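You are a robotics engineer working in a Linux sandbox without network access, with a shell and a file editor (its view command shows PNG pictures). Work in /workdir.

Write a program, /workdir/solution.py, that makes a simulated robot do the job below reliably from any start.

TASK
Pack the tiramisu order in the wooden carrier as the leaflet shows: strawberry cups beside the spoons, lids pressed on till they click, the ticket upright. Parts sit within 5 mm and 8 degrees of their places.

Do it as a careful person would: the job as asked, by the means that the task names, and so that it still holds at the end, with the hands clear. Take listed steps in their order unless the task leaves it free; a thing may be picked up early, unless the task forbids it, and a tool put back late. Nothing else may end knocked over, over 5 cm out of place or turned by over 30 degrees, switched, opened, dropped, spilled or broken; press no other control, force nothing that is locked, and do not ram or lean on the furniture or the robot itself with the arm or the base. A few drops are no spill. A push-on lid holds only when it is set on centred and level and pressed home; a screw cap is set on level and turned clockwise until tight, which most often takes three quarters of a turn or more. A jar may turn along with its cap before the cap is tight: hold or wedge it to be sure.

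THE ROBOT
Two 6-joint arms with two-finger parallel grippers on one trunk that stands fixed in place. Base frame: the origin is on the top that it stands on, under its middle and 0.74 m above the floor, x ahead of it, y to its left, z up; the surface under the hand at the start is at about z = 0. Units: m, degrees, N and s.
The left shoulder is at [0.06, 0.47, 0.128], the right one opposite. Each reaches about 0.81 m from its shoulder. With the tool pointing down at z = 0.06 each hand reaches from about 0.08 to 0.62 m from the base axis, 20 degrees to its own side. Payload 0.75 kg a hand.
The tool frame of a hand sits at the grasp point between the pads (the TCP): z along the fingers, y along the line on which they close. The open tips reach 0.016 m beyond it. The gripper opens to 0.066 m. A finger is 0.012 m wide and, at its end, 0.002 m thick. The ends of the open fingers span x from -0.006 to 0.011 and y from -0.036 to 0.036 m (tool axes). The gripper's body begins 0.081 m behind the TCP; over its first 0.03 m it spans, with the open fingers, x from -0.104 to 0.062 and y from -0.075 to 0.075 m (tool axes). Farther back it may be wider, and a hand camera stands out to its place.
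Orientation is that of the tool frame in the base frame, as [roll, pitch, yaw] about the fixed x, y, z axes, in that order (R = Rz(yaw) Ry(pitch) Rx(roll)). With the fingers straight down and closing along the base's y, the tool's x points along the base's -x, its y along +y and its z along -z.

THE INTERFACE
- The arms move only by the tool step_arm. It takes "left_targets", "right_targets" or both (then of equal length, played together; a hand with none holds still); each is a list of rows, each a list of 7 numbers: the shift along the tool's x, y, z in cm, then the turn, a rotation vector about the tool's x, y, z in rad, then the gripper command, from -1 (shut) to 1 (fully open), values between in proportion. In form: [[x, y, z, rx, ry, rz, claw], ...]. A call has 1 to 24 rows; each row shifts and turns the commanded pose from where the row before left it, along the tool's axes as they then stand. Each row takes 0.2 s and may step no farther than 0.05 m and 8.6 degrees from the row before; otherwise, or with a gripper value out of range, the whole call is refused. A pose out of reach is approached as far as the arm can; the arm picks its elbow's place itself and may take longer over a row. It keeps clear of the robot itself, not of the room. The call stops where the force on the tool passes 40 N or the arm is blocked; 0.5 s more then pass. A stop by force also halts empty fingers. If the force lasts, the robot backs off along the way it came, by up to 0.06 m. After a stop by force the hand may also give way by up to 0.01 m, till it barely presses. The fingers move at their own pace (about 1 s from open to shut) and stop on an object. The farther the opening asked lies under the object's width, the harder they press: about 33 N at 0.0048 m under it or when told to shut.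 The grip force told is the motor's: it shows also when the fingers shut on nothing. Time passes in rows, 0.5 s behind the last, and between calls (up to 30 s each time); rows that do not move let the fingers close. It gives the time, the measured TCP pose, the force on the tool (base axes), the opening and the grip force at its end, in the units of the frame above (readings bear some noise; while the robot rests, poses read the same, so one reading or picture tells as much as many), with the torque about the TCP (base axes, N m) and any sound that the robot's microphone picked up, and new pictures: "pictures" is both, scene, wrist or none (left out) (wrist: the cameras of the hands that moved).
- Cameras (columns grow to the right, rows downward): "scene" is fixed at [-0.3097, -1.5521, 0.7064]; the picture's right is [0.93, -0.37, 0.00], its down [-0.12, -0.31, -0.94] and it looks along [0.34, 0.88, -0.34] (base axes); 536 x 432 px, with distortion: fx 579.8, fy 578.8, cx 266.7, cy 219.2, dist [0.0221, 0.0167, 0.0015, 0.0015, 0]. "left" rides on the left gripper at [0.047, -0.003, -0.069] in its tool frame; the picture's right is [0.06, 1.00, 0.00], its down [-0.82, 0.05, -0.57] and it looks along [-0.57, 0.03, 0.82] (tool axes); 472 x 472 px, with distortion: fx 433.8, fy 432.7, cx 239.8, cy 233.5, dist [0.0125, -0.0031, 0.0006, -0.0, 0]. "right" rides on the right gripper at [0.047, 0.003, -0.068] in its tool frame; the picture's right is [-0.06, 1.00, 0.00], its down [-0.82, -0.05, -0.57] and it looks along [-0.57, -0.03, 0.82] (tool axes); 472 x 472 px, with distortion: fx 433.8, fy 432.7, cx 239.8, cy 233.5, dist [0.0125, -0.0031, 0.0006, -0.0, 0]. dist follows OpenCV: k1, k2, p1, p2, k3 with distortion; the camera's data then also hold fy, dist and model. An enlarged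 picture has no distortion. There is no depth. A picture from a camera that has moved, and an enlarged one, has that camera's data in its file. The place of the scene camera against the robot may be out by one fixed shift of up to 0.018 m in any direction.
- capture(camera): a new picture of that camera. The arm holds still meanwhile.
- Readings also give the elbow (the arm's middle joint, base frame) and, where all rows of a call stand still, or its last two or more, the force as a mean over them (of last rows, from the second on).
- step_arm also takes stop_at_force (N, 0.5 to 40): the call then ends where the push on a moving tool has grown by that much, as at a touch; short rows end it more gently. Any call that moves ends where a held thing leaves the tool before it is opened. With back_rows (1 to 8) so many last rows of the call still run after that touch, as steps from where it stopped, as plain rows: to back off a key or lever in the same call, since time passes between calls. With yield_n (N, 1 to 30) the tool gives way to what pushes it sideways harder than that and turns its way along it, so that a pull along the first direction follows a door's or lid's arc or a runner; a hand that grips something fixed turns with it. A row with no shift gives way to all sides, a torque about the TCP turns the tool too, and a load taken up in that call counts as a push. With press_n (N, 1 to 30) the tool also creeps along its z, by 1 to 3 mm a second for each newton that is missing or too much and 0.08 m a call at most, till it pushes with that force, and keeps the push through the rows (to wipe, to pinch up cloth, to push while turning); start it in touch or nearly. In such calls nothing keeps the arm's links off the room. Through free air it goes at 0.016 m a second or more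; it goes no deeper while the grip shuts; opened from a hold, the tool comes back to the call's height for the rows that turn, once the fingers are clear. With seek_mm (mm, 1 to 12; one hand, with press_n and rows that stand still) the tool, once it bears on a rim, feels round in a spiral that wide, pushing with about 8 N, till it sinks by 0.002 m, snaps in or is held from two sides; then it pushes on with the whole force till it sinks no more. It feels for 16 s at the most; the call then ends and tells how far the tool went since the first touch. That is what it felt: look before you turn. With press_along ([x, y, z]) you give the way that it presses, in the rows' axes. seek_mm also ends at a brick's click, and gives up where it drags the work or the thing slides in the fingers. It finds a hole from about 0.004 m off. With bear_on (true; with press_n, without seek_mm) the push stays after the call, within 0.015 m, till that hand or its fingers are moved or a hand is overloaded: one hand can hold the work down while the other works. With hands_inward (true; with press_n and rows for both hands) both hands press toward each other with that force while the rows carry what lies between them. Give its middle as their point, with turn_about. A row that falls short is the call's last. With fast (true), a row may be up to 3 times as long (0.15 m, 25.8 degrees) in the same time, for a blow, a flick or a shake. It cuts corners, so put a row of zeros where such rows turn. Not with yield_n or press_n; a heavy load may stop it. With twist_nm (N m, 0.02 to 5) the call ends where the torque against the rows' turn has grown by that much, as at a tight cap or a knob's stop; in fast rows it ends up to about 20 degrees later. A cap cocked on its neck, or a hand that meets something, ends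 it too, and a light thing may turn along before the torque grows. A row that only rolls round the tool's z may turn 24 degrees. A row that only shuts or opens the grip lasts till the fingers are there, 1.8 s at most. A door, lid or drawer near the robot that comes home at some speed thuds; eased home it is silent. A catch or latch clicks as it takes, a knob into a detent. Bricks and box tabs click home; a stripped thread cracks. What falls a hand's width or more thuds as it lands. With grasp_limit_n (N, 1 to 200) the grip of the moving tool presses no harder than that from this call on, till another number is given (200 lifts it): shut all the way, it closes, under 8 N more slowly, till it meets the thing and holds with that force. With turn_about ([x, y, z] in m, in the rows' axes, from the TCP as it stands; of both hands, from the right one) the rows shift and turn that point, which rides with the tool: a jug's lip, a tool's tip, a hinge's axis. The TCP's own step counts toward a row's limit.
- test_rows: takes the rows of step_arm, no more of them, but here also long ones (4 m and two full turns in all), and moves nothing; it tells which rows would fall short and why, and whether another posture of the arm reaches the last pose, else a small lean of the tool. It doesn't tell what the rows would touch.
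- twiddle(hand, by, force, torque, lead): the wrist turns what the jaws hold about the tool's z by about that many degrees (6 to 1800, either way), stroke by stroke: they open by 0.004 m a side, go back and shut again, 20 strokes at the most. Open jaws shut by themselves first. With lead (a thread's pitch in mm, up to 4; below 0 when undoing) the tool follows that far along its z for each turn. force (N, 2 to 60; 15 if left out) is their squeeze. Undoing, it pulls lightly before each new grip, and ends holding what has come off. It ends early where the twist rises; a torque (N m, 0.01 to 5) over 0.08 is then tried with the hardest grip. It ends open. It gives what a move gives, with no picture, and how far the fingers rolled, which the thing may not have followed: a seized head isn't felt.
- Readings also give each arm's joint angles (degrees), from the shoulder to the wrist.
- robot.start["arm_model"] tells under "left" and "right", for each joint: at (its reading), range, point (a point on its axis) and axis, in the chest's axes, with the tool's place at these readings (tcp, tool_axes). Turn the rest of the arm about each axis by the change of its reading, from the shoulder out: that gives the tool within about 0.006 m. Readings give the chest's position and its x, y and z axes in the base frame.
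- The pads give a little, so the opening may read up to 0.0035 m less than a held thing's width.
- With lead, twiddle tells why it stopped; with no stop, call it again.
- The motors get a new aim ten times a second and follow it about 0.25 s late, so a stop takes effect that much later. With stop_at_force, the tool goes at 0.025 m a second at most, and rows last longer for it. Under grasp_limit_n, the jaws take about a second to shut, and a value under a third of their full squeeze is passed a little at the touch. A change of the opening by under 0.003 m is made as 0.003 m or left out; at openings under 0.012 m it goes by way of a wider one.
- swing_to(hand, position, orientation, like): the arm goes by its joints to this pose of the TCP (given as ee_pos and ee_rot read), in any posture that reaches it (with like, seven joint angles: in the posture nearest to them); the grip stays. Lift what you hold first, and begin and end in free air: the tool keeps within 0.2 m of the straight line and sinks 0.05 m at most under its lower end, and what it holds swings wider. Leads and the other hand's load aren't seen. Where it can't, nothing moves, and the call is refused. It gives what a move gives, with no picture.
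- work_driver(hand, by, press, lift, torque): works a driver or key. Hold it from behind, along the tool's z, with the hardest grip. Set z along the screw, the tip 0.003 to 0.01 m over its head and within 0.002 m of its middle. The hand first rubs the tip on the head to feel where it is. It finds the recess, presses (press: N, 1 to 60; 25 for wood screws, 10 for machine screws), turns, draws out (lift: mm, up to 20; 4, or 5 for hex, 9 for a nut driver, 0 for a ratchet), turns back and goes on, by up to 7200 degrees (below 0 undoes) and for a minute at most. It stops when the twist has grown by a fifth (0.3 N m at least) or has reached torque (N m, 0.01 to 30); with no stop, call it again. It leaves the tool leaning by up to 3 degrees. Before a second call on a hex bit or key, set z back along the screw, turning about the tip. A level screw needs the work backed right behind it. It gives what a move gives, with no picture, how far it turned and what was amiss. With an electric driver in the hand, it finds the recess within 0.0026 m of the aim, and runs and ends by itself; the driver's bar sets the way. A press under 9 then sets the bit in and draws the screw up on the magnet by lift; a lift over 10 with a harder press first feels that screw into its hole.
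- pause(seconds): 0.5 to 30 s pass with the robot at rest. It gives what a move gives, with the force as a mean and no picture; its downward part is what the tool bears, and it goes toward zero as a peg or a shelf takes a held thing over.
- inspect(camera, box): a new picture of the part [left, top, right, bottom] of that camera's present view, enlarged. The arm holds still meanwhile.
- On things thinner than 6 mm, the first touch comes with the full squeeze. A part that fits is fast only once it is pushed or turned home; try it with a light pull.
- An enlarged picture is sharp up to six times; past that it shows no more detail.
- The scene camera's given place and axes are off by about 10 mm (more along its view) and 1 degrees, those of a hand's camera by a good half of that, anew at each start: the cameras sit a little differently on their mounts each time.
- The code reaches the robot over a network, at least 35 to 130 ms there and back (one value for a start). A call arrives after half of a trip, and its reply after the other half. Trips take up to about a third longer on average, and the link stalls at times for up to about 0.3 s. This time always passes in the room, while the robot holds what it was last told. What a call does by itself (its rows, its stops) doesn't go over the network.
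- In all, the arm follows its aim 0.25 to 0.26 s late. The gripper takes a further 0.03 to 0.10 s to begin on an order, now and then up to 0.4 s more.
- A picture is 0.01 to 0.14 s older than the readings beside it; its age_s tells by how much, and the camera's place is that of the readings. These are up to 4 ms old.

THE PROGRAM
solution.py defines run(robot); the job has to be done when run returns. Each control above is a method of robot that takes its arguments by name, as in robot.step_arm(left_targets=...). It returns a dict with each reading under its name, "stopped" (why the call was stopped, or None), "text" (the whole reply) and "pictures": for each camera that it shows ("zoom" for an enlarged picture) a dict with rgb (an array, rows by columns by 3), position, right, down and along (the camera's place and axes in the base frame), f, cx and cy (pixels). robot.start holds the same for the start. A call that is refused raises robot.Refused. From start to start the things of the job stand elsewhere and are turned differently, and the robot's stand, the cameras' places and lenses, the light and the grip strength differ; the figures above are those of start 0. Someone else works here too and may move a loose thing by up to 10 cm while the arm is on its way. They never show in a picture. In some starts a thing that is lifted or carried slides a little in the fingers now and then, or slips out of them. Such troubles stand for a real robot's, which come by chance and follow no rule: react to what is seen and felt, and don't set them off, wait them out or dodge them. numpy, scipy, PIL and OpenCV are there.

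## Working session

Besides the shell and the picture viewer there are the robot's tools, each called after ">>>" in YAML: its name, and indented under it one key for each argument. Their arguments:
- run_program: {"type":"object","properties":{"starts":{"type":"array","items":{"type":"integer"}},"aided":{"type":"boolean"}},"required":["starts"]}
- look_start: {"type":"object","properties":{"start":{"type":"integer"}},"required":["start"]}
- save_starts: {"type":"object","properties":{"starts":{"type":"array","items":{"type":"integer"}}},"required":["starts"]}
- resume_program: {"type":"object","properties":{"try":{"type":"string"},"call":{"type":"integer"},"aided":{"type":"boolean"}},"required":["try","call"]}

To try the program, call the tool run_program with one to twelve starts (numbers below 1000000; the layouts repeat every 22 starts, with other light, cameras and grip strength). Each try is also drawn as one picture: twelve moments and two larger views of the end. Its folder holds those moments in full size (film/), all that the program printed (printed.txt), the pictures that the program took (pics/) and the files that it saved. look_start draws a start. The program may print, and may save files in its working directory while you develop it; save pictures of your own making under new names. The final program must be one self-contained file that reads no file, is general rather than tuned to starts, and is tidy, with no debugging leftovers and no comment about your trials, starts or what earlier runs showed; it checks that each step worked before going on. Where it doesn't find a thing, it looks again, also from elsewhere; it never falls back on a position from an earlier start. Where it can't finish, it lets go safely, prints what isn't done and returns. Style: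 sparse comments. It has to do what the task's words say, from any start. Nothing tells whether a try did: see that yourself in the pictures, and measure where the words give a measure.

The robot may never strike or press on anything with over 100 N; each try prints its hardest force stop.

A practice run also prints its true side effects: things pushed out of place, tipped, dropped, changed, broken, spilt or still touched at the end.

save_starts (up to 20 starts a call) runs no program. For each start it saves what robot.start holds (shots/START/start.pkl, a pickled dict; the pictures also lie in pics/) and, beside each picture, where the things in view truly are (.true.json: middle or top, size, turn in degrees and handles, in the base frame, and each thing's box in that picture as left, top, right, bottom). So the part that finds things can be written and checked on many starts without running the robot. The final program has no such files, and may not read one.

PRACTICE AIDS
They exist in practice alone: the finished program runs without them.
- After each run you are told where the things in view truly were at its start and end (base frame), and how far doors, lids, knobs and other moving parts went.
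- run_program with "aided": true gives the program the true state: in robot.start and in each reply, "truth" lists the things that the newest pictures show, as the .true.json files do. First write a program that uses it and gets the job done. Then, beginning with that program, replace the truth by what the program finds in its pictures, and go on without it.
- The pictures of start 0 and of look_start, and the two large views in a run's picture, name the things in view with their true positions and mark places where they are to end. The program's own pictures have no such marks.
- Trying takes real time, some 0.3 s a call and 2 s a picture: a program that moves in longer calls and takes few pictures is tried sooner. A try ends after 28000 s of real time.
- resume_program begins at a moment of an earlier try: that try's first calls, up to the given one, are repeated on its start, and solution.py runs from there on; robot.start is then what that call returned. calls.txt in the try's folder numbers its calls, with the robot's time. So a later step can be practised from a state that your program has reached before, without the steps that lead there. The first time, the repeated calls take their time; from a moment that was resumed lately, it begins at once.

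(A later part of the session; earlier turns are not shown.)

```bash
cd /workdir; cat src/d_arm.py src/e_room.py
```

```text
# ---------------------------------------------------------------- arms

JOINTS = [0, 1, 3, 4, 5, 6]
OPEN = 66 * MM
STIFFNESS = np.array([43, 265, 227, 10, 37, 10])  # of the joints, N m / rad
# joint offsets, shift of the arm's base, length and turn of the hand
ERROR_SIZES = np.r_[np.array([1.3, 0.7, 0.7, 3, 2.5, 2.5]) * DEG, [1.5 * MM] * 4, [0.4 * DEG] * 3]
# how far the reckoned pose of a hand may be off, as its calibration goes on
UNTRIED, TRIED, CALIBRATED = (spread(*[shift] * 3, *[turn] * 3) for shift, turn in ((10, 3), (3, 0.8), (1.2, 0.3)))


def camera_pose(picture):
    axes = np.array([picture["right"], picture["down"], picture["along"]]).T
    return pose(picture["position"], Rotation.from_matrix(axes).as_matrix())


class Arm:
    """Kinematics, calibration and motion of one arm. Angles q are those that the motors read."""

    def __init__(self, robot, hand):
        self.robot, self.hand, start = robot, hand, robot.start
        model = start["arm_model"][hand]
        chest = np.array([0, 0, start["chest position"][2]]).round(3)
        points, axes = (np.array(model[key])[JOINTS] for key in ("point", "axis"))
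        self.shoulder = points[1] + chest
        self.upper, self.fore, self.palm = np.linalg.norm(
            [points[2] - points[1], points[4] - points[2], model["tcp"] - points[4]], axis=1)
        at = self.solve(pose(model["tcp"] + chest, np.array(model["tool_axes"]).T))
        signs = np.sign((axes * self.frames(at)[1]).sum(1))
        room = (np.array(model["range"]) - np.array(model["at"])[:, None])[JOINTS] * DEG
        self.limits = np.sort(at[:, None] + signs[:, None] * room)
        self.errors = np.zeros(len(ERROR_SIZES))
        self.doubt = UNTRIED
        self.droop = np.zeros(6)
        self.claw, self.partner, self.clicked = 1.0, None, False
        self.load, self.hold, self.grip, self.loose = None, None, None, None
        self.grey, self.table = None, np.inf
        self.failures = []
        self.read(start)
        self.command = self.q + self.lags(self.q)[0]
        self.mount = inv(self.chain(self.q)) @ camera_pose(start["pictures"][hand])

    def read(self, reply):
        turn = Rotation.from_euler("xyz", reply[self.hand + "_ee_rot"], degrees=True)
        self.q = self.solve(pose(reply[self.hand + "_ee_pos"], turn.as_matrix()))
        self.width = reply[self.hand + "_width"]
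        self.clicked |= any(sound in str(reply.get("heard")) for sound in ("snap", "click"))

    def frames(self, q):
        """Tool pose, joint axes, elbow and wrist."""
        waist = about(2, q[..., 0])
        fore = waist @ about(1, q[..., 1] + q[..., 2])
        rolled = fore @ about(0, q[..., 3])
        hand = rolled @ about(1, q[..., 4]) @ about(0, q[..., 5])
        elbow = self.shoulder + self.upper * (waist @ about(1, q[..., 1]))[..., 0]
        wrist = elbow + self.fore * fore[..., 0]
        axes = [waist[..., 2], waist[..., 1], waist[..., 1], fore[..., 0], rolled[..., 1], hand[..., 0]]
        tool = pose(wrist + self.palm * hand[..., 0], hand @ about(1, np.pi / 2))
        return tool, np.stack(axes, -2), elbow, wrist

    def chain(self, q):
        return self.frames(q)[0]

    def solve(self, T):
        """Joint angles for a pose; the elbow is straight where it is out of reach."""
        x, y, z = np.moveaxis(T[..., :3, 3] - self.palm * T[..., :3, 2] - self.shoulder, -1, 0)
        cosine = (x * x + y * y + z * z - self.upper ** 2 - self.fore ** 2) / (2 * self.upper * self.fore)
        waist, elbow = np.arctan2(y, x), np.arccos(np.clip(cosine, -1, 1))
        shoulder = -np.arctan2(z, np.hypot(x, y)) - np.arctan2(
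            self.fore * np.sin(elbow), self.upper + self.fore * np.cos(elbow))
        N = about(1, -shoulder - elbow) @ about(2, -waist) @ T[..., :3, :3] @ about(1, -np.pi / 2)
        return np.stack([waist, shoulder, elbow, np.arctan2(N[..., 1, 0], -N[..., 2, 0]),
                         np.arccos(np.clip(N[..., 0, 0], -1, 1)), np.arctan2(N[..., 0, 1], N[..., 0, 2])], -1)

    def ends(self):
        return pose(self.errors[6:9]), twist(np.r_[0, 0, self.errors[9:]])

    def tool(self, q=None):
        """Where the tool truly is."""
        base, hand = self.ends()
        return base @ self.chain((self.q if q is None else q) + self.errors[:6]) @ hand

    def angles(self, T):
        base, hand = self.ends()
        return self.solve(inv(base) @ T @ inv(hand)) - self.errors[:6]

    def strain(self, q):
        """0 for an easy posture, 1 and more at a limit or a singularity."""
        room = np.minimum(q - self.limits[:, 0], self.limits[:, 1] - q).min(-1) / DEG
        elbow, roll, pitch = np.moveaxis(q[..., 2:5], -1, 0) / DEG
        return np.max([(16 - room) / 12, (50 - elbow) / 34, (40 - pitch) / 25, (np.abs(roll) - 70) / 60,
                       0 * room], axis=0)

    def shyness(self, q):
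        """A cost for postures like those in which the present step has failed."""
        return sum(np.exp(-((q - failure) ** 2).sum(-1) / (25 * DEG) ** 2) for failure in self.failures)

    def send(self, commands, **options):
        """Plays joint commands as rows. Returns the last reply and whether all rows ran."""
        rows, previous = [], self.command
        for command in commands:
            step = untwist(inv(self.chain(previous)) @ self.chain(command))
            parts = int(max(np.linalg.norm(step[:3]) / 0.046, np.linalg.norm(step[3:]) / (8 * DEG))) + 1
            for q in np.linspace(previous, command, parts + 1)[1:]:
                step = untwist(inv(self.chain(previous)) @ self.chain(q))
                rows.append([*map(float, step[:3] * 100), *map(float, step[3:]), float(self.claw)])
                previous = q
        for first in range(0, len(rows), 24):
            try:
                reply = self.robot.step_arm(**{self.hand + "_targets": rows[first:first + 24]}, **options)
            except self.robot.Refused as refusal:
                raise Trouble(f"a move of the {self.hand} arm was refused") from refusal
            self.read(reply)
            self.partner.read(reply)
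            whole = not reply["stopped"] and not any("out of reach" in key for key in reply)
            if not whole:
                previous, self.droop = self.q, np.zeros(6)
                break
        self.command = previous
        if self.load and (self.width < self.hold.width / 4 or "left the tool" in str(reply["stopped"])):
            raise Slipped(f"the {self.load.kind.name} slipped out of the fingers")
        return reply, whole

    def paced(self, path, pace):
        """Rows' worth of a joint path, eased at both ends."""
        poses = self.chain(path)
        shift = np.linalg.norm(np.diff(poses[:, :3, 3], axis=0), axis=1)
        turn = Rotation.from_matrix(poses[:-1, :3, :3].transpose(0, 2, 1) @ poses[1:, :3, :3]).magnitude()
        done = np.r_[0, np.cumsum(np.maximum(shift / pace, turn / min(7 * DEG, 4 * pace)) + 1e-9)]
        for count in itertools.count(1):
            steps = np.minimum(np.minimum(np.arange(count) + 1, count - np.arange(count)) * 0.3, 1)
            if steps.sum() >= done[-1]:
                marks = np.cumsum(steps) / steps.sum() * done[-1]
                return np.array([np.interp(marks, done, joint) for joint in path.T]).T

    def lags(self, q):
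        """How far the commands must lead the joints, against gravity and against friction."""
        inner, outer = (np.hypot(*(p - self.shoulder)[:2]) for p in self.frames(q)[2:])
        sag = np.array([0, -2.7 * outer, -1.1 * (outer - inner), 0, 0, 0])
        return sag * DEG, np.array([0.13, 2 * outer, 0.1 + 0.7 * abs(outer - inner), 0.07, 0.14, 0.11]) * DEG

    def follow(self, path, pace=0.04, **options):
        """Moves along a joint path, and learns what droop the model of the lags leaves."""
        before = mark = self.q
        lead, ways, commands = self.command - before, np.zeros(6), []
        for q in self.paced(np.vstack([before, path]), pace):
            going = np.abs(q - mark) > 0.05 * DEG
            ways, mark = np.where(going, np.sign(q - mark), ways), np.where(going, q, mark)
            sag, friction = self.lags(q)
            commands.append(q + np.where(ways != 0, sag + self.droop + ways * friction, lead))
        reply, whole = self.send(commands + commands[-1:], **options)
        if whole:
            lag = self.command - self.q - sag
            moved = ways * (self.q - before) > 0.15 * DEG
            self.droop = np.where(moved, lag - ways * friction, np.clip(self.droop, lag - friction, lag + friction))
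        return reply, whole

    def glide(self, goal, pace=0.02, **options):
        return self.follow(self.angles(blend(self.tool(), goal, np.linspace(0, 1, 7)[1:])), pace, **options)

    def fingers(self, width, **options):
        self.claw = 2 * min(width / OPEN, 1) - 1
        return self.send([self.command], **options)[0]

    def error(self, goal, point):
        T = self.tool()
        return np.r_[carry(goal, point) - carry(T, point), rotvec(goal[:3, :3] @ T[:3, :3].T)]

    def jacobian(self, point):
        T, axes, elbow, wrist = self.frames(self.q)
        levers = carry(T, point) - [self.shoulder, self.shoulder, elbow, wrist, wrist, wrist]
        return np.c_[np.cross(axes, levers), axes].T

    def correct(self, error, point):
        weights = 1 / np.r_[0.3 * MM, 0.3 * MM, 0.6 * MM, [0.3 * DEG] * 3]
        J = self.jacobian(point) * weights[:, None]
        change = np.linalg.solve(J.T @ J + np.eye(6) / (1.5 * DEG) ** 2, J.T @ (error * weights))
        return self.follow([self.q + change], 0.02)

    def push(self, point):
        """The downward force at a point, but for a constant, from how far shoulder and elbow trail."""
        levers = -self.jacobian(point)[2, 1:3]
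        return levers @ (self.droop * STIFFNESS)[1:3] / (levers @ levers)

    def descend(self, goal, point, gate, gauge):
        """Lowers a point that rides with the tool, plumb over its goal from the gate's height on.

        The gauge scales a sideways error so that 1 is just near enough. Returns how high over the goal
        the point ends: more than a little if something bears it.
        """
        error, patience = self.error(goal, point), 10
        pushes, free = [self.push(point)], self.droop
        for _ in range(45):
            height = -error[2]
            if height < 0.7 * MM:
                break
            room = height - gate - 4 * MM
            step = np.clip(room if height > gate else (gate - height) / 2, 2.5 * MM, 8 * MM)
            off = np.linalg.norm(gauge @ error[:2]) > 1 or abs(error[3:]).max() > 0.8 * DEG
            if off and patience and height > gate + 1.5 * MM:
                step = min(room / 2, 8 * MM)
                patience -= step < 2.5 * MM
            error *= 0.9 if np.hypot(*error[:2]) > 2 * MM else 0.7 if height > gate else 0.4
            step = min(step, height + 0.3 * MM)
            error[2] = -step
            whole = self.correct(error, point)[1]
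            error = self.error(goal, point)
            load = self.push(point) - np.median(pushes)
            stalled = height + error[2] < step / 2 and len(pushes) > 2
            delicate = self.load and -error[2] < gate + 3 * MM
            if not whole or load > (4.5 if stalled else 8) * (1 if delicate else 1.7):
                self.droop = free
                break
            if load < 1.5 or len(pushes) < 3:
                pushes.append(self.push(point))
                free = self.droop
        return -error[2]

    def press(self, point):
        """Presses a point that rides with the tool straight down, harder and harder, until it clicks."""
        rest, give = self.command, -self.jacobian(point)[2] / STIFFNESS
        for force in range(6, 46, 3):
            if self.clicked:
                break
            reply, whole = self.send([rest + give * force] * 2)
            if not whole:
                return
            if np.linalg.norm(reply[self.hand + "_wrist_force"]) > 35:
                break
        self.send([rest])

# ---------------------------------------------------------------- clearance

def distance(solid, points, round_=False):
    """Signed distance from points to a box, or to the upright cylinder in it."""
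    half = (solid[1] - solid[0]) / 2
    x, y, z = (np.abs(points[..., axis] - middle) for axis, middle in enumerate(solid.mean(0)))
    away = np.array([np.hypot(x, y) - half[0], z - half[2]] if round_ else [x - half[0], y - half[1], z - half[2]])
    return np.sqrt((np.maximum(away, 0) ** 2).sum(0)) + np.minimum(away.max(0), 0)


def balls(solid, radius, pitch):
    """Spheres (x, y, z, r) that fill a box."""
    radius = min(radius, (solid[1] - solid[0]).min() / 2)
    axes = [np.linspace(low + radius, high - radius, int(np.ceil((high - low - 2 * radius - 1e-6) / pitch)) + 1)
            for low, high in solid.T]
    return np.array([(*p, radius) for p in itertools.product(*axes)])


LINK = 48 * MM
HAND_SOLIDS = [box(28, 64, -18, 18, -95, -58), box(-45, 64, -76, 76, -112, -81), box(-105, -45, -45, 45, -150, -81),
               box(-45, 40, -45, 45, -215, -112)]
HAND_BALLS = np.vstack([balls(solid, 16 * MM, 24 * MM) for solid in HAND_SOLIDS])
FINGER_BALLS = np.vstack([
    balls(box(max(-3.5 - 0.42 * h, -40), min(8.5 + 0.2 * h, 22), 0, 2 * r, 17 - h - r, 17 - h + r), r * MM,
          max(4, 1.3 * r) * MM)
    for h, r in ((h, min(1 + 0.22 * h, 15)) for h in (1, 4, 8, 13, 19, 26, 35, 46, 59, 74, 90))])


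def hand_balls(width):
    one = FINGER_BALLS + [0, width / 2, 0, 0]
    return np.vstack([one, one * [1, -1, 1, 1], HAND_BALLS])


def hand_solids(width):
    half = width / 2 / MM
    return HAND_SOLIDS + [
        np.sort(box(-4 - 0.42 * h, 9 + 0.2 * h, half, half + 2 + 0.44 * h, 17 - h, 27 - h) * [1, side, 1], axis=0)
        for h in range(10, 101, 10) for side in (-1, 1)]


def part_balls(kind, G):
    if kind.round:
        radius, top = kind.solids[0][1, 1:]
        rim = np.vstack([circle(radius - 5 * MM, z, 16)[0] for z in np.arange(5 * MM, top, 10 * MM)])
        spheres = np.c_[rim, np.full(len(rim), 5 * MM)]
    else:
        spheres = np.vstack([balls(solid, 6 * MM, 14 * MM) for solid in kind.solids])
    return np.c_[carry(G, spheres[:, :3]), spheres[:, 3]]


def forearm(arm, T):
    """An arm's forearm and elbow as an obstacle, with its tool at T."""
    _, axes, elbow, _ = arm.frames(arm.angles(T))
    half = LINK / MM
    return ([box(-half, half, -half, half, -half, arm.fore / MM + half)], True,
            pose(elbow, np.c_[np.cross(axes[2], axes[3]), axes[2], axes[3]]))


def clearance(arm, poses, spheres, obstacles, floor=0.0):
    """For each tool pose, the least gap from the forearm and the spheres on the tool to the obstacles."""
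    points = spheres[:, :3] @ poses[:, :3, :3].transpose(0, 2, 1) + poses[:, None, :3, 3]
    _, _, elbow, wrist = arm.frames(arm.angles(poses))
    points = np.hstack([points, np.linspace(elbow, wrist, 9, axis=1)])
    radii = np.r_[spheres[:, 3], [LINK] * 9]
    gap = points[..., 2] - floor
    for solids, round_, T in obstacles:
        local = carry(inv(T), points)
        near = distance(np.array([np.min(solids, (0, 1)), np.max(solids, (0, 1))]), local) - radii < 0.04
        for solid in solids if near.any() else ():
            gap[near] = np.minimum(gap[near], distance(solid, local[near], round_))
    return np.minimum((gap - radii).min(1), 0.04)


def sweep(A, B, axis, long_way):
    """Poses from A to B on an arc round an upright axis, keeping a load level."""
    share = np.linspace(0, 1, 25)
    a, b = (complex(*(T[:2, 3] - axis[:2])) for T in (A, B))
    ground = np.linspace(abs(a), abs(b), 25) * np.exp(1j * (np.angle(a) + share * np.angle(b / a)))
    spin = np.angle(complex(*B[:2, 1]) / complex(*A[:2, 1]))
    spin -= long_way * np.sign(spin) * 2 * np.pi
    poses = blend(A, flat(0, 0, -spin) @ B, share)
    points = np.c_[ground.real + axis[0], ground.imag + axis[1], poses[:, 2, 3]]
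    return pose(points, about(2, share * spin) @ poses[:, :3, :3])


def drawn_in(arm, T, by, aside=0.0):
    inward = unit((arm.shoulder - T[:3, 3]) * [1, 1, 0])
    return shifted(T, inward * by + np.cross(UP, inward) * aside)


def aloft(arm, T, height):
    """The pose raised to a height, and turned more plumb if the wrist needs that."""
    T = raised(T, max(0, height - T[2, 3]))
    poses = blend(T, pose(T[:3, 3], rot(np.cross(UP, T[:3, 2])) @ T[:3, :3]), (0, 0.3, 0.6))
    return poses[np.argmax(arm.strain(arm.angles(poses)) < 0.85)]


def facing(arm, target, heading, tilt, range_):
    """Tool pose that has the target at this range, in the part of the picture that is free of the fingers."""
    T = downward((0, 0, 0), heading, tilt)
    return shifted(T, target - carry(T @ arm.mount, unit(np.array([0, -0.1, 1])) * range_))


def outlook(arm, radius, z, tilt, azimuth):
    heading = np.sign(arm.shoulder[1]) * azimuth * DEG
    return downward(np.r_[arm.shoulder[:2] + radius * about(2, heading)[:2, 0], z], heading, tilt * DEG)


# how far a way is lifted, drawn in and swung aside at either end: plain ones first, then an assortment
DETOURS = [[end, end] for end in itertools.product((0, 0.02, 0.04, 0.07, 0.1, 0.15), (0, 0.05), (0,))]
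DETOURS += list(np.random.default_rng(0).uniform((0, 0, -1), 1, (90, 2, 3)) ** (2, 2, 3) * (0.2, 0.14, 0.12))
# radius round the shoulder, height, tilt and azimuth (below 0: inward)
PARKED = (0.15, 0.26, -20, -5)
OUTLOOKS = [(0.27, 0.31, -10, azimuth) for azimuth in (-86, -58, -30, -2)] + [(0.15, 0.26, -20, -65), PARKED]
OTHER_OUTLOOKS = [(0.3, 0.3, 8, azimuth) for azimuth in (-72, -44, -16, 12)] + [(0.17, 0.27, -20, -35), PARKED]


class Thing:
    def __init__(self, kind):
        self.kind, self.T = kind, None
        self.base, self.seat = None, None  # the rack or carrier that it sits in, and its pose there
        self.seen_home = False

    @property
    def middle(self):
        return carry(self.T, UP * self.kind.height)


class Room:
    """The arms and the things on the table."""

    def __init__(self, robot):
        self.robot = robot
        self.left, self.right = self.arms = [Arm(robot, hand) for hand in HANDS]
        self.left.partner, self.right.partner = self.right, self.left
        self.things = [Thing(kind) for kind in [CARRIER, LEAFLET, RACK] + ORDER]
        self.carrier, self.leaflet, self.rack = self.things[:3]
        self.fixed = [([box(-55, 55, -55, 55, 0, 600)], True, pose())]
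        for arm in self.arms:
            berth = [box(-116, 116, -116, 116, 0, 90), box(-70, 70, -70, 70, 0, 165)]
            self.fixed.append((berth, True, flat(*arm.shoulder[:2])))

    def all_of(self, *kinds):
        return [thing for thing in self.things if thing.kind in kinds]

    def standing(self, *skip):
        held = [arm.load for arm in self.arms]
        return [t for t in self.things if t.T is not None and t not in skip and t not in held]

    def put(self, thing, T, base=None):
        thing.T, thing.base, thing.seat = T, base, base and inv(base.T) @ T
        for other in self.things:
            if other.base is thing:
                other.T = T @ other.seat

    def obstacles(self, arm, *skip, partner_at=None):
        """What an arm must keep clear of, with the other hand where it is or at the poses given."""
        found = self.fixed + [(t.kind.solids, t.kind.round, t.T) for t in self.standing(*skip)]
        other = arm.partner
        for T in [other.tool()] if partner_at is None else partner_at:
            found += [(hand_solids(other.width), False, T), forearm(other, T)]
            if other.load and other.load not in skip:
                found.append((other.load.kind.solids, other.load.kind.round, T @ other.grip))
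        return found

    def route(self, arm, goal):
        """A clear joint path to a pose, as low as may be but above whatever stands on the table."""
        start, obstacles, spheres = arm.tool(), self.obstacles(arm), hand_balls(arm.width)
        if arm.load:
            spheres = np.vstack([spheres, part_balls(arm.load.kind, arm.grip)])
        ends = np.array([start, goal])
        needed = clearance(arm, ends, spheres, obstacles) - 1.5 * MM
        if needed[1] < -2 * MM:
            raise Blocked(f"something is where the {arm.hand} hand should go")
        allowed = max(0.9, arm.strain(arm.angles(ends)).max() + 0.05)
        lowest = (ends[:, 2, 3] - (ends[:, 2, :3] @ spheres[:, :3].T + ends[:, 2:3, 3]).min(1)).max() + 0.072
        best = None
        for detour, way in itertools.product(DETOURS, range(3)):
            A, B = (aloft(arm, drawn_in(arm, T, *by), max(min(ends[:, 2, 3]), lowest) + lift)
                    for T, (lift, *by) in zip(ends, detour))
            if way == 2:
                across = np.linspace(arm.angles(A), arm.angles(B), 25)
            else:
                across = arm.angles(sweep(A, B, arm.shoulder, way))
            path = np.vstack([arm.angles(blend(start, A, np.linspace(0, 1, 7))), across,
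                              arm.angles(blend(B, goal, np.linspace(0, 1, 7)))])
            if arm.strain(path).max() > allowed or np.abs(np.diff(path, axis=0)).max() > 25 * DEG:
                continue
            poses = arm.tool(path)
            # near either end the gap may be as small as it is there
            along = np.linalg.norm(poses[:, None, :3, 3] - ends[:, :3, 3], axis=2)
            least = np.minimum((needed + 0.15 * along).min(1), 0.018)
            spare = (clearance(arm, poses, spheres, obstacles) - least).min()
            if spare >= 0:
                return path
            if best is None or spare > best[0]:
                best = spare, path
        if best is None or best[0] < -0.008:
            raise Blocked(f"the {arm.hand} arm has no clear way")
        return best[1]

    def travel(self, arm, goal):
        if not arm.load and arm.claw < 1:
            arm.fingers(OPEN)
        for _ in range(3):
            if np.abs(arm.angles(goal) - arm.q).max() < 0.7 * DEG or arm.follow(self.route(arm, goal))[1]:
                return
        raise Trouble(f"the {arm.hand} arm is held up")

    def park(self, arm):
        if arm.claw < 1 or np.abs(arm.angles(outlook(arm, *PARKED)) - arm.q).max() > 12 * DEG:
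            self.travel(arm, outlook(arm, *PARKED))

    def vantages(self, arm, target, ranges, partner_at=None):
        """Easy, clear tool poses from which the camera faces a point."""
        azimuth = np.arctan2(*(target - arm.shoulder)[1::-1])
        poses = np.array([facing(arm, target, azimuth + turn * DEG, tilt * DEG, range_) for range_ in ranges
                          for turn in range(-90, 91, 15) for tilt in (-25, -12, 0, 12, 25, 38)])
        poses = poses[arm.strain(arm.angles(poses)) < 0.72]
        gaps = clearance(arm, poses, hand_balls(OPEN), self.obstacles(arm, partner_at=partner_at), 0.05)
        return poses[gaps > 0.03]

    def blank(self, arm):
        """A view that serves only to tell what a camera would have in sight."""
        return View(self.robot.start["pictures"][arm.hand], arm)

    def look(self, arm):
        return View(self.robot.capture(camera=arm.hand)["pictures"][arm.hand], arm)
```

```bash
cd /workdir; cat src/g_plan.py src/i_job.py
```

```text
# ---------------------------------------------------------------- choosing grips

class Hold:
    """A way to take a part; lengths in mm."""

    def __init__(self, headings, height, depth, width, opening, squeeze, back=0, cost=0.0):
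        self.headings = np.array(headings) * DEG  # of the tool in the part's frame
        self.height, self.back = height * MM, back * MM  # of the grip on the part
        self.pad = np.array([2 * MM, 0, TIP - depth * MM])  # of the grip on the tool
        self.width, self.opening, self.squeeze, self.cost = width * MM, opening * MM, squeeze, cost
        self.thin = width < 3  # the hand's own camera then sees the part edge on
        self.turns = pose(np.zeros((len(headings), 3)), about(2, self.headings - self.headings[0]))

    def grasps(self, tilt):
        point = about(2, self.headings[0]) @ [-self.back, 0, self.height + 4 * MM * abs(np.sin(tilt))]
        return self.turns @ downward(point, self.headings[0], tilt) @ pose(-self.pad)


ANY = range(0, 360, 15)
CUP_HOLD = Hold(ANY, 57, 13, 51, 66, 10)
HOLDS = {ICE: [Hold((0, 180), 17.5, 5, 36, 52, 20)], HOLDER: [Hold((0, 180), 46, 10, 4, 26, 20)],
         STRAWBERRY: [CUP_HOLD], COFFEE: [CUP_HOLD], LID: [Hold(ANY, 7, 4, 56, 66, 10)],
         SPOON: [Hold((90, 270), 84, 9, 2, 22, 20), Hold((0, 180), 82, 7, 17, 36, 15, cost=0.8)],
         TICKET: [Hold((0, 180), 74, 9, 0.6, 22, 20), Hold((0, 180), 74, 9, 0.6, 22, 20, back=20, cost=0.3)]}
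# how high over its seat a part meets its opening, and how well centred it must be there along x and y (mm)
ENTRY = {ICE: (8, 1.2, 0.7), HOLDER: (9, 0.6, 0.6), STRAWBERRY: (29, 1.3, 1.3), COFFEE: (29, 1.3, 1.3),
         LID: (7, 0.8, 0.8), SPOON: (32, 0.5, 2), TICKET: (20, 0.9, 0.5)}
TILTS = np.arange(-48, 49, 8) * DEG


def effort(room, arm, poses, thing, opening, leeway=0):
    """How awkward each tool pose is for taking or leaving a thing; infinite where it can't be had."""
    q = arm.angles(poses)
    strain = np.maximum(arm.strain(q), arm.strain(arm.angles(raised(poses, 0.045))))
    cost = np.where(strain < 0.97 + 0.12 * leeway, 3 * np.maximum(strain - 0.4, 0) ** 2, np.inf)
    cost += 0.2 * (q[:, 5] / np.pi) ** 2 + 0.6 * (1 + poses[:, 2, 2]) + arm.shyness(q)
    cost += 2 * np.maximum(0, -poses[:, 1, 3] * np.sign(arm.shoulder[1]))
    ok = np.isfinite(cost)
    gap = clearance(arm, poses[ok], hand_balls(opening), room.obstacles(arm, thing, partner_at=[]), -1)
    cost[ok] += np.where(gap > (0.5 - 2 * leeway) * MM, np.maximum(1 - gap / 0.012, 0) ** 2, np.inf)
    return cost


def turn_cost(kind, angle):
    """The ticket should keep its printed side the way the leaflet shows."""
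    return (kind is TICKET) * 0.6 * (1 - np.cos(angle))


def plan(room, thing, source, target):
    """The cost, arm, hold and grasp of the best way to carry a thing between two poses in one go."""
    best = np.inf, None, None, None
    for arm, hold, tilt in itertools.product(room.arms, HOLDS[thing.kind], TILTS):
        grasps = hold.grasps(tilt)
        end_on = (thing.kind in FLAT) * np.exp(-((tilt / DEG + 35) / 14) ** 2)  # as its camera would see it
        cost = hold.cost + end_on + effort(room, arm, source @ grasps, thing, hold.opening)
        if cost.min() < best[0]:
            turning = turn_cost(thing.kind, hold.headings[:, None] - hold.headings)
            cost += (effort(room, arm, target @ grasps, thing, hold.opening) + turning).min(1)
            if cost.min() < best[0]:
                best = cost.min(), arm, hold, grasps[cost.argmin()]
    return best


def best_turn(room, arm, target):
    """Of the turns in which the held thing looks the same, the easiest one at the target."""
    thing, hold = arm.load, arm.hold
    cost = effort(room, arm, target @ hold.turns @ inv(arm.grip), thing, hold.opening, leeway=1)
    cost += turn_cost(thing.kind, hold.headings - hold.headings[0])
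    if np.isinf(cost.min()):
        raise Trouble(f"the {thing.kind.name} can't be brought to its place")
    return hold.turns[cost.argmin()]


def seats(kind):
    """Where parts of a kind belong, in the carrier's frame."""
    holes = [flat(x * MM, y * MM, 0, FLOOR) for x, y in HOLES]
    return {ICE: [pose(UP * FLOOR)], HOLDER: [pose(UP * LEDGE)], STRAWBERRY: holes[:2], COFFEE: holes[2:],
            LID: [raised(hole, LID_SEAT) for hole in holes],
            SPOON: [flat(110.15 * MM, y * MM, 0, SPOON_FLOOR) for y in SPOON_SLOTS[::-1]],
            TICKET: [flat(0, 102 * MM, 0, TICKET_FLOOR)]}[kind]

# ---------------------------------------------------------------- the job

TRIES = 5


def overview(room, thing, shift=(0, 0, 0), steep=0.9):
    """A picture of a thing's place, or of one so far from it; None if no camera gets to see that."""
    point, skip = thing.middle + shift, [thing, thing.base] + [t for t in room.things if t.base is thing]

    def flaw(view):
        eye = view.camera[:3, 3]
        hidden = any(hides(solids, carry(inv(T), eye), carry(inv(T), [point]))
                     for solids, _, T in room.obstacles(view.arm, *skip))
        shown = coverage(view, thing.kind, shifted(thing.T, shift))
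        return 2 * abs(unit(eye - point)[2] - steep) + 3 * (hidden - shown)

    for arm in sorted(room.arms, key=lambda arm: np.linalg.norm(arm.shoulder - point)):
        room.park(arm.partner)
        if watch(room, arm, point, flaw):
            return room.look(arm)
    return None


def search(room, thing):
    """Makes sure where a thing on the table and its neighbours stand, looking further afield if need be."""
    views = []
    if thing.T is not None:
        middle = thing.middle
        for x, y in (0, 0), (-0.08, 0), (0, 0.08), (0, -0.08), (0.08, 0):
            view = overview(room, thing, (x, y, 0))
            views += [view] if view else []
            if view and locate(room, thing, views):
                for other in room.standing(thing):
                    if other.kind in ORDER and not other.base and np.linalg.norm(other.middle - middle) < 0.2:
                        locate(room, other, views)
                return True
    for outlooks, arm in itertools.product((OUTLOOKS, OTHER_OUTLOOKS), room.arms):
        views += scan(room, arm, outlooks)
        if locate(room, thing, views, anywhere=True):
            return True
    return False


def require(room, thing):
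    if not search(room, thing):
        raise Lost(f"the {thing.kind.name} isn't found")


def measure(room, view, things):
    """Measures where things sit in the carrier; returns those that are seen on their seats."""
    base, seen = track(room, view), []
    for thing in things if base.good else ():
        cov = LEANING if thing.kind in FLAT else spread(2.5, 2.5, 0.5, 0.3, 0.3, 1)
        fit = sight(room, view, thing, base.T @ thing.seat, cov, RIGID)
        middle = pose(UP * thing.kind.height)
        off = untwist(inv(fit.guess @ middle) @ fit.M @ middle)
        if fit.good and np.linalg.norm(off[:3]) < 5 * MM and np.linalg.norm(off[3:]) < 8 * DEG:
            room.put(thing, room.carrier.T @ inv(base.T) @ fit.T, room.carrier)
            seen.append(thing)
    return seen


def check(room, thing, *views):
    """Looks whether a thing sits where it was put, and where the cups stand now."""
    T, things = thing.T, [thing]
    if thing.kind.round:
        things += [cup for cup in room.all_of(STRAWBERRY, COFFEE) if cup.base and cup is not thing]
    later = (overview(room, thing, steep=steep) for steep in (0.9, 0.65, 0.4))
    thing.seen_home = any(view and thing in measure(room, view, things) for view in itertools.chain(views, later))
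    if not thing.seen_home:
        room.put(thing, flat(*T[:2, 3], yaw_of(T)))
        if search(room, thing):
            raise Trouble(f"the {thing.kind.name} has left its seat")
        room.put(thing, T, room.carrier)


def bring(room, thing, seat):
    """Carries a thing to a seat, presses it on if it is a lid, and checks it."""
    if thing.kind is LID:
        cup = min(room.all_of(STRAWBERRY, COFFEE), key=lambda cup: apart(cup.seat, seat))
        seat = flat(*cup.seat[:2, 3], 0, seat[2, 3])
    _, arm, hold, grasp = plan(room, thing, thing.T, room.carrier.T @ seat)
    if not arm:
        raise Trouble(f"the {thing.kind.name} can't be brought to its place")
    room.park(arm.partner)
    try:
        pick(room, arm, thing, hold, grasp)
        arm.clicked = False
        place(room, arm, seat)
    except Trouble:
        arm.failures.append(arm.q)
        raise
    if thing.kind is LID and not press_on(arm, thing):
        raise Trouble("a lid didn't click")
    check(room, thing, *[room.look(arm.partner)] if thing.kind in FLAT else [])


def stops(room, thing, seat):
    """The seats on a thing's way: one of its kind that is still free comes first if no arm spans the whole way."""
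    home = room.carrier.T
    taken = [other.seat for other in room.all_of(thing.kind) if other.base is room.carrier]
    if not plan(room, thing, thing.T, home @ seat)[1]:
        for via in seats(thing.kind)[::-1]:
            if (all(apart(via, other) > 0.01 for other in taken) and plan(room, thing, thing.T, home @ via)[1]
                    and plan(room, thing, home @ via, home @ seat)[1]):
                return via, seat
    return [seat]


def recover(room, seat, trouble):
    """Empties the hands after a trouble, and notes where a thing that slipped is likely to be."""
    for arm in room.arms:
        if arm.load and not isinstance(trouble, Slipped):
            try:
                put_back(room, arm)
            except Slipped:
                pass
        if arm.load:
            thing, T, home = arm.load, arm.tool() @ arm.grip, room.carrier.T @ seat
            withdraw(arm, arm.hold)
            if apart(T, home) < 0.01:
                room.put(thing, home, room.carrier)
            elif apart(T, thing.T) > 0.01:
                room.put(thing, flat(*T[:2, 3], yaw_of(T)))


def pack(room, kind, seat):
    """Fills a seat with the handiest thing of its kind, trying anew after a trouble."""
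    carrier = room.carrier
    if kind in FLAT and room.rack.T is None:
        require(room, room.rack)
    for arm in room.arms:
        arm.failures.clear()
    things = [thing for thing in room.all_of(kind) if thing.base is not carrier]
    thing = min(things, key=lambda t: np.inf if t.T is None else plan(room, t, t.T, carrier.T @ seat)[0])
    for attempt in range(1, TRIES + 1):
        try:
            if attempt > 1:
                require(room, carrier)
            if thing.base is carrier:
                check(room, thing)
                if kind is not LID and apart(thing.seat, seat) < 0.01:
                    return
            elif attempt > 1 or not thing.base:
                require(room, thing.base or thing)
            for stop in stops(room, thing, seat):
                bring(room, thing, stop)
            return
        except Trouble as trouble:
            if attempt == TRIES or isinstance(trouble, Lost):
                raise
            recover(room, seat, trouble)


def let_go(room, arm):
    """Empties a hand: the thing goes back where it came from, or else down where it is."""
    try:
        put_back(room, arm)
    except Trouble:
        if arm.load:
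            T = arm.tool() @ arm.grip
            set_down(arm, raised(T, -T[2, 3]), 0.005)


def run(robot):
    room = Room(robot)
    steps = [(kind, seat) for kind in dict.fromkeys(ORDER) for seat in seats(kind)]
    try:
        survey(room)
        while steps:
            pack(room, *steps[0])
            del steps[0]
    except Trouble as trouble:
        print(f"Stopped, as {trouble}. Not packed: {', '.join(kind.name for kind, _ in steps)}.")
    for thing in room.things:
        if thing.base is room.carrier and not thing.seen_home:
            print(f"Not confirmed: that the {thing.kind.name} sits in its place.")
    for arm in room.arms:
        try:
            if arm.load:
                let_go(room, arm)
            room.park(arm)
        except Trouble as trouble:
            print(f"The {arm.hand} arm isn't parked, as {trouble}.")
```

```bash
cd /workdir; cat src/h_hand.py
```

```text
# ---------------------------------------------------------------- handling

RIGID = spread(0.2, 0.2, 0.2, 0.05, 0.05, 0.05)
LEANING = spread(2, 2, 0.3, 3.5, 3.5, 2.5)
ROUGHLY = np.eye(2) / (1.5 * MM)
# where to aim, one after the other, at an opening that a part doesn't enter
AIMS = np.array([(0, 0), (0, 0), (1, 1), (0, 0), (-1, -1), (1, -1), (-1, 1), (2, 1.5), (-2, -1.5)]) * 0.8 * MM


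def watch(room, arm, target, flaw, partner_at=None, ranges=(0.24, 0.3, 0.38)):
    """Brings a camera to see a point, from an easy posture whose view has little flaw; False if there is none."""
    poses = room.vantages(arm, target, ranges, partner_at)
    q, blank = arm.angles(poses), room.blank(arm)
    cost = 4 * np.linalg.norm(target - (poses @ arm.mount)[:, :3, 3], axis=1) + [flaw(blank.moved(at)) for at in q]
    cost += arm.strain(q) + arm.shyness(q) + 0.08 * q[:, 5] ** 2 + 0.1 * np.abs(q - arm.q).sum(1)
    for T in poses[np.argsort(cost)[:6]]:
        try:
            room.travel(arm, T)
            return True
        except Blocked:
            continue
    return False


def track(room, view):
    """Fits the carrier in a picture and follows it where it has been shifted."""
    carrier = room.carrier
    fit = sight(room, view, carrier, carrier.T, RIGID)
    for cov in spread(4, 4, 0.1, 0.1, 0.1, 2), ROUGH:
        if fit.support < 0.85:
            wider = sight(room, view, carrier, carrier.T, cov)
            if wider.support > fit.support + 0.08 and wider.count > fit.count:
                fit = wider
    if fit.good and fit.count > 60:
        T = upright(fit, CARRIER)
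        shift = np.linalg.norm(untwist(inv(carrier.T) @ T) * [1, 1, 1, 0, 0, 0.1])
        room.put(carrier, blend(carrier.T, T, [np.clip(shift / (4 * MM), 0.4, 1)])[0])
    elif fit.support < 0.5 and len(fit.outline()[0]) > 120:
        raise Trouble("the carrier isn't where it was")
    return fit


def squared(grip, hold):
    """A part's pose in the tool's frame, once the pads have centred it and turned a thin one into their plane."""
    if hold.thin:
        normal = grip[:3, :3] @ about(2, hold.headings[0])[:, 1]
        grip = pose(hold.pad, rot(np.cross(normal, [0, np.sign(normal[1]), 0]))) @ pose(-hold.pad) @ grip
    return shifted(grip, [0, -carry(grip, UP * hold.height)[1], 0])


def slack(arm, scale):
    """How far the held thing may have slid in the fingers, as a covariance."""
    out_of_plane = 0.25 if arm.hold.thin else 0.8
    cov = spread(3 * scale, out_of_plane / 2, 3 * scale, out_of_plane, 4 * scale, out_of_plane)
    spin = 4 * (arm.load.kind is SPOON and not arm.hold.thin)
    return seen_from(pose(-arm.hold.pad) @ arm.grip, cov) + spread(0, 0, 0, 0, 0, spin)


def regard(room, arm, view):
    """Measures how the held thing sits in the fingers, and how uncertain that is."""
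    arm.loose, least = slack(arm, 1), 0.5
    if arm.hold.thin:
        arm.grip = squared(arm.grip, arm.hold)
        return
    T = arm.tool(view.q) @ arm.grip
    for cov in arm.loose, slack(arm, 3):
        fit = sight(room, view, arm.load, T, cov, RIGID)
        if fit.edged > least and fit.support > 0.3 and fit.count >= 12:
            arm.grip, arm.loose = arm.mount @ fit.M, fit.cov + spread(0.4, 0.4, 0.4, 0.3, 0.3, 0.3)
            least = fit.edged + 0.1
        if fit.edged > 0.75:
            break


def footing(T, z):
    """The upright pose, on the level z, of a part that may lean in a slot."""
    return flat(*carry(T, UP * 14 * MM)[:2], yaw_of(T), z)


def faintness(room, fit, kind):
    """A cost for a view that shows little of a flat thing's outline, or shows a spoon against the wood."""
    shown = len(fit.outline()[0])
    fit.behind.append((CARRIER.solids, inv(fit.view.camera) @ room.carrier.T, kind is SPOON))
    return 120 / (shown + len(fit.outline()[0]) + 20)


def peer(room, arm, thing, near):
    """Brings the camera to where a flat thing shows well, in a posture not far from a given one."""
    top = raised(pose(), 1.6 * thing.kind.height)

    def flaw(view):
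        fit = expect(room, view, thing, thing.T, LEANING)
        faint = faintness(room, fit, thing.kind)
        unknown = np.sqrt(np.diag(seen_from(top, fit.foresee()))[:3].sum())
        return unknown / MM + faint + 0.5 * np.abs(view.q - near).sum()

    return watch(room, arm, thing.middle, flaw, ranges=(0.17, 0.21, 0.26))


def pick(room, arm, thing, hold, grasp):
    gate = np.max(thing.kind.solids, (0, 1))[2] - hold.height + TIP - hold.pad[2] + 2 * MM
    above = raised(thing.T @ grasp, gate + 0.016)
    if not (thing.kind in FLAT and peer(room, arm, thing, arm.angles(above))):
        room.travel(arm, above)
    fit = sight(room, room.look(arm), thing, thing.T, LEANING if thing.base else STILL)
    if not fit.good:
        raise Trouble(f"the {thing.kind.name} isn't where it was")
    room.put(thing, footing(fit.T, thing.T[2, 3]), thing.base)
    if thing.kind in FLAT:
        room.travel(arm, raised(fit.T @ grasp, gate + 0.016))
    if hold.opening < OPEN:
        arm.fingers(hold.opening)
    arm.glide(raised(fit.T @ grasp, gate + 0.012))
    if arm.descend(fit.T @ grasp, hold.pad, gate, ROUGHLY) < 3 * MM:
        arm.fingers(0, grasp_limit_n=hold.squeeze)
    if not max(hold.width / 4, hold.width - 6 * MM) < arm.width < hold.width + 2.5 * MM:
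        withdraw(arm, hold)
        raise Trouble(f"the fingers missed the {thing.kind.name}")
    arm.load, arm.hold, arm.grip = thing, hold, squared(inv(arm.tool()) @ fit.T, hold)
    room.put(thing, footing(arm.tool() @ arm.grip, thing.T[2, 3]), thing.base)
    arm.glide(raised(arm.tool(), 0.04), 0.012)
    regard(room, arm, room.look(arm))


def onlook(room, arm, relative):
    """Brings the other camera to where it adds most to what the holding hand's own will see."""
    thing, carrier = arm.load, room.carrier
    held = carrier.T @ relative
    tool = held @ inv(arm.grip)
    own = expect(room, room.blank(arm).moved(arm.angles(tool)), carrier, carrier.T, RIGID)
    ours = arm.loose + seen_from(relative, own.foresee())

    def flaw(view):
        theirs = seen_from(relative, expect(room, view, carrier, carrier.T, RIGID, None, [tool]).foresee() + RIGID)
        fit = expect(room, view, thing, held, ours + theirs, RIGID, [tool])
        gain = ours @ np.linalg.inv(ours + theirs)
        unknown = np.sqrt(np.diag(ours - gain @ (ours + theirs - fit.foresee()) @ gain.T)[:2])
        faint = faintness(room, fit, thing.kind) if thing.kind in FLAT else 0
        return 2.5 * np.linalg.norm(unknown / ENTRY[thing.kind][1:] / MM) + 1.5 * faint

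    watch(room, arm.partner, held[:3, 3], flaw, [arm.tool(), tool, raised(tool, -0.04)])


def align(room, arm):
    """Looks with both cameras. Returns where the arm should take the carrier to be, going by the held thing,
    and whether a camera has seen how that sits in the fingers."""
    carrier, view, side = room.carrier, room.look(arm), room.look(arm.partner)
    base = track(room, side)
    regard(room, arm, view)
    held = arm.tool() @ arm.grip
    own = sight(room, view, carrier, carrier.T, RIGID)
    if own.support > 0.45 and own.count >= 10:
        relative, cov = inv(own.T) @ held, own.cov
    else:
        relative, cov = inv(carrier.T) @ held, seen_from(inv(arm.tool()) @ carrier.T, arm.doubt)
    theirs = seen_from(relative, base.cov + RIGID)
    allowances = [arm.loose, slack(arm, 3)] if arm.hold.thin else [arm.loose]
    for loose in allowances if base.good else ():
        ours = loose + seen_from(relative, cov)
        seen = sight(room, side, arm.load, base.T @ relative, ours + theirs, RIGID)
        change = untwist(inv(seen.guess) @ seen.M)
        if seen.good and (seen.count >= 45 or np.linalg.norm(change[:3]) < 4 * MM):
            surprise = np.linalg.solve(ours + theirs, change)
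            arm.grip = arm.grip @ twist(loose @ surprise)
            return arm.tool() @ arm.grip @ inv(relative @ twist(ours @ surprise)), True
    return held @ inv(relative), not arm.hold.thin


def lower(room, arm, seat, target):
    """Lowers the held thing into its opening; False, with the thing lifted again, if it bears on the rim."""
    kind = arm.load.kind
    entry, *within = np.array(ENTRY[kind]) * MM
    gauge = target[:2, :2].T / np.c_[within]
    if arm.descend(target @ inv(arm.grip), arm.grip[:3, 3], entry, gauge) < 5 * MM:
        relative = inv(align(room, arm)[0] @ seat) @ arm.tool() @ arm.grip
        highest = relative[2, 3] + np.abs(relative[2, :2]) @ kind.solids[0][1, :2]
        if highest < 5 * MM:
            return True
    arm.glide(raised(target, entry + 12 * MM) @ inv(arm.grip), 0.01)
    return False


def withdraw(arm, hold):
    arm.load = None
    arm.fingers(hold.opening)
    arm.glide(raised(arm.tool(), 0.04), 0.012)


def approach(room, arm, down, rise):
    """Brings the tool that high over a pose, or nearer to the shoulder where that is out of easy reach."""
    poses = np.array([raised(drawn_in(arm, down, pull), rise) for pull in np.arange(0, 0.1, 0.015)])
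    room.travel(arm, poses[np.argmax(arm.strain(arm.angles(poses)) < 0.85)])


def place(room, arm, seat):
    """Puts the held thing on its seat in the carrier, with the other hand's camera looking on."""
    thing, carrier = arm.load, room.carrier
    seat = seat @ best_turn(room, arm, carrier.T @ seat)
    hover = max(ENTRY[thing.kind][0] * MM, 0.04 - seat[2, 3]) + 0.016
    aims = list(AIMS)
    for viewpoint in range(5):
        approach(room, arm, carrier.T @ seat @ inv(arm.grip), max(hover, 0.08 - seat[2, 3]))
        onlook(room, arm, raised(seat, hover))
        track(room, room.look(arm.partner))
        arm.glide(raised(carrier.T @ seat, hover) @ inv(arm.grip))
        for aim in aims[:3]:
            base, seen = align(room, arm)
            if not seen and viewpoint < 2:
                break
            if lower(room, arm, seat, base @ seat @ flat(*aim)):
                room.put(thing, carrier.T @ seat, carrier)
                return withdraw(arm, arm.hold)
            del aims[0]
        if not aims:
            break
        arm.partner.failures.append(arm.partner.q)
    raise Trouble(f"the {thing.kind.name} won't go in")


def set_down(arm, target, gate):
    """Lowers the held thing by feel and lets it go."""
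    for aim in AIMS[1:]:
        goal = target @ flat(*aim) @ inv(arm.grip)
        arm.glide(raised(goal, gate + 0.012), 0.01)
        if arm.descend(goal, arm.grip[:3, 3], gate, ROUGHLY * 2) < 5 * MM:
            break
    withdraw(arm, arm.hold)


def put_back(room, arm):
    """Returns the held thing to where it was taken from."""
    thing = arm.load
    target = thing.T @ best_turn(room, arm, thing.T)
    approach(room, arm, target @ inv(arm.grip), 0.05)
    regard(room, arm, room.look(arm))
    set_down(arm, target, ENTRY[thing.kind][0] * MM if thing.base else 0.005)


def press_on(arm, lid):
    """Presses a lid home with the shut fingertips; True if it clicks."""
    tip = np.array([2.6 * MM, 0, TIP])
    goal = shifted(arm.tool(), carry(lid.T, UP * 15 * MM) - carry(arm.tool(), tip))
    arm.fingers(0, grasp_limit_n=10)
    arm.descend(goal, tip, 0.008, ROUGHLY * 0.6)
    arm.press(tip)
    arm.glide(raised(goal, 0.04))
    return arm.clicked
```

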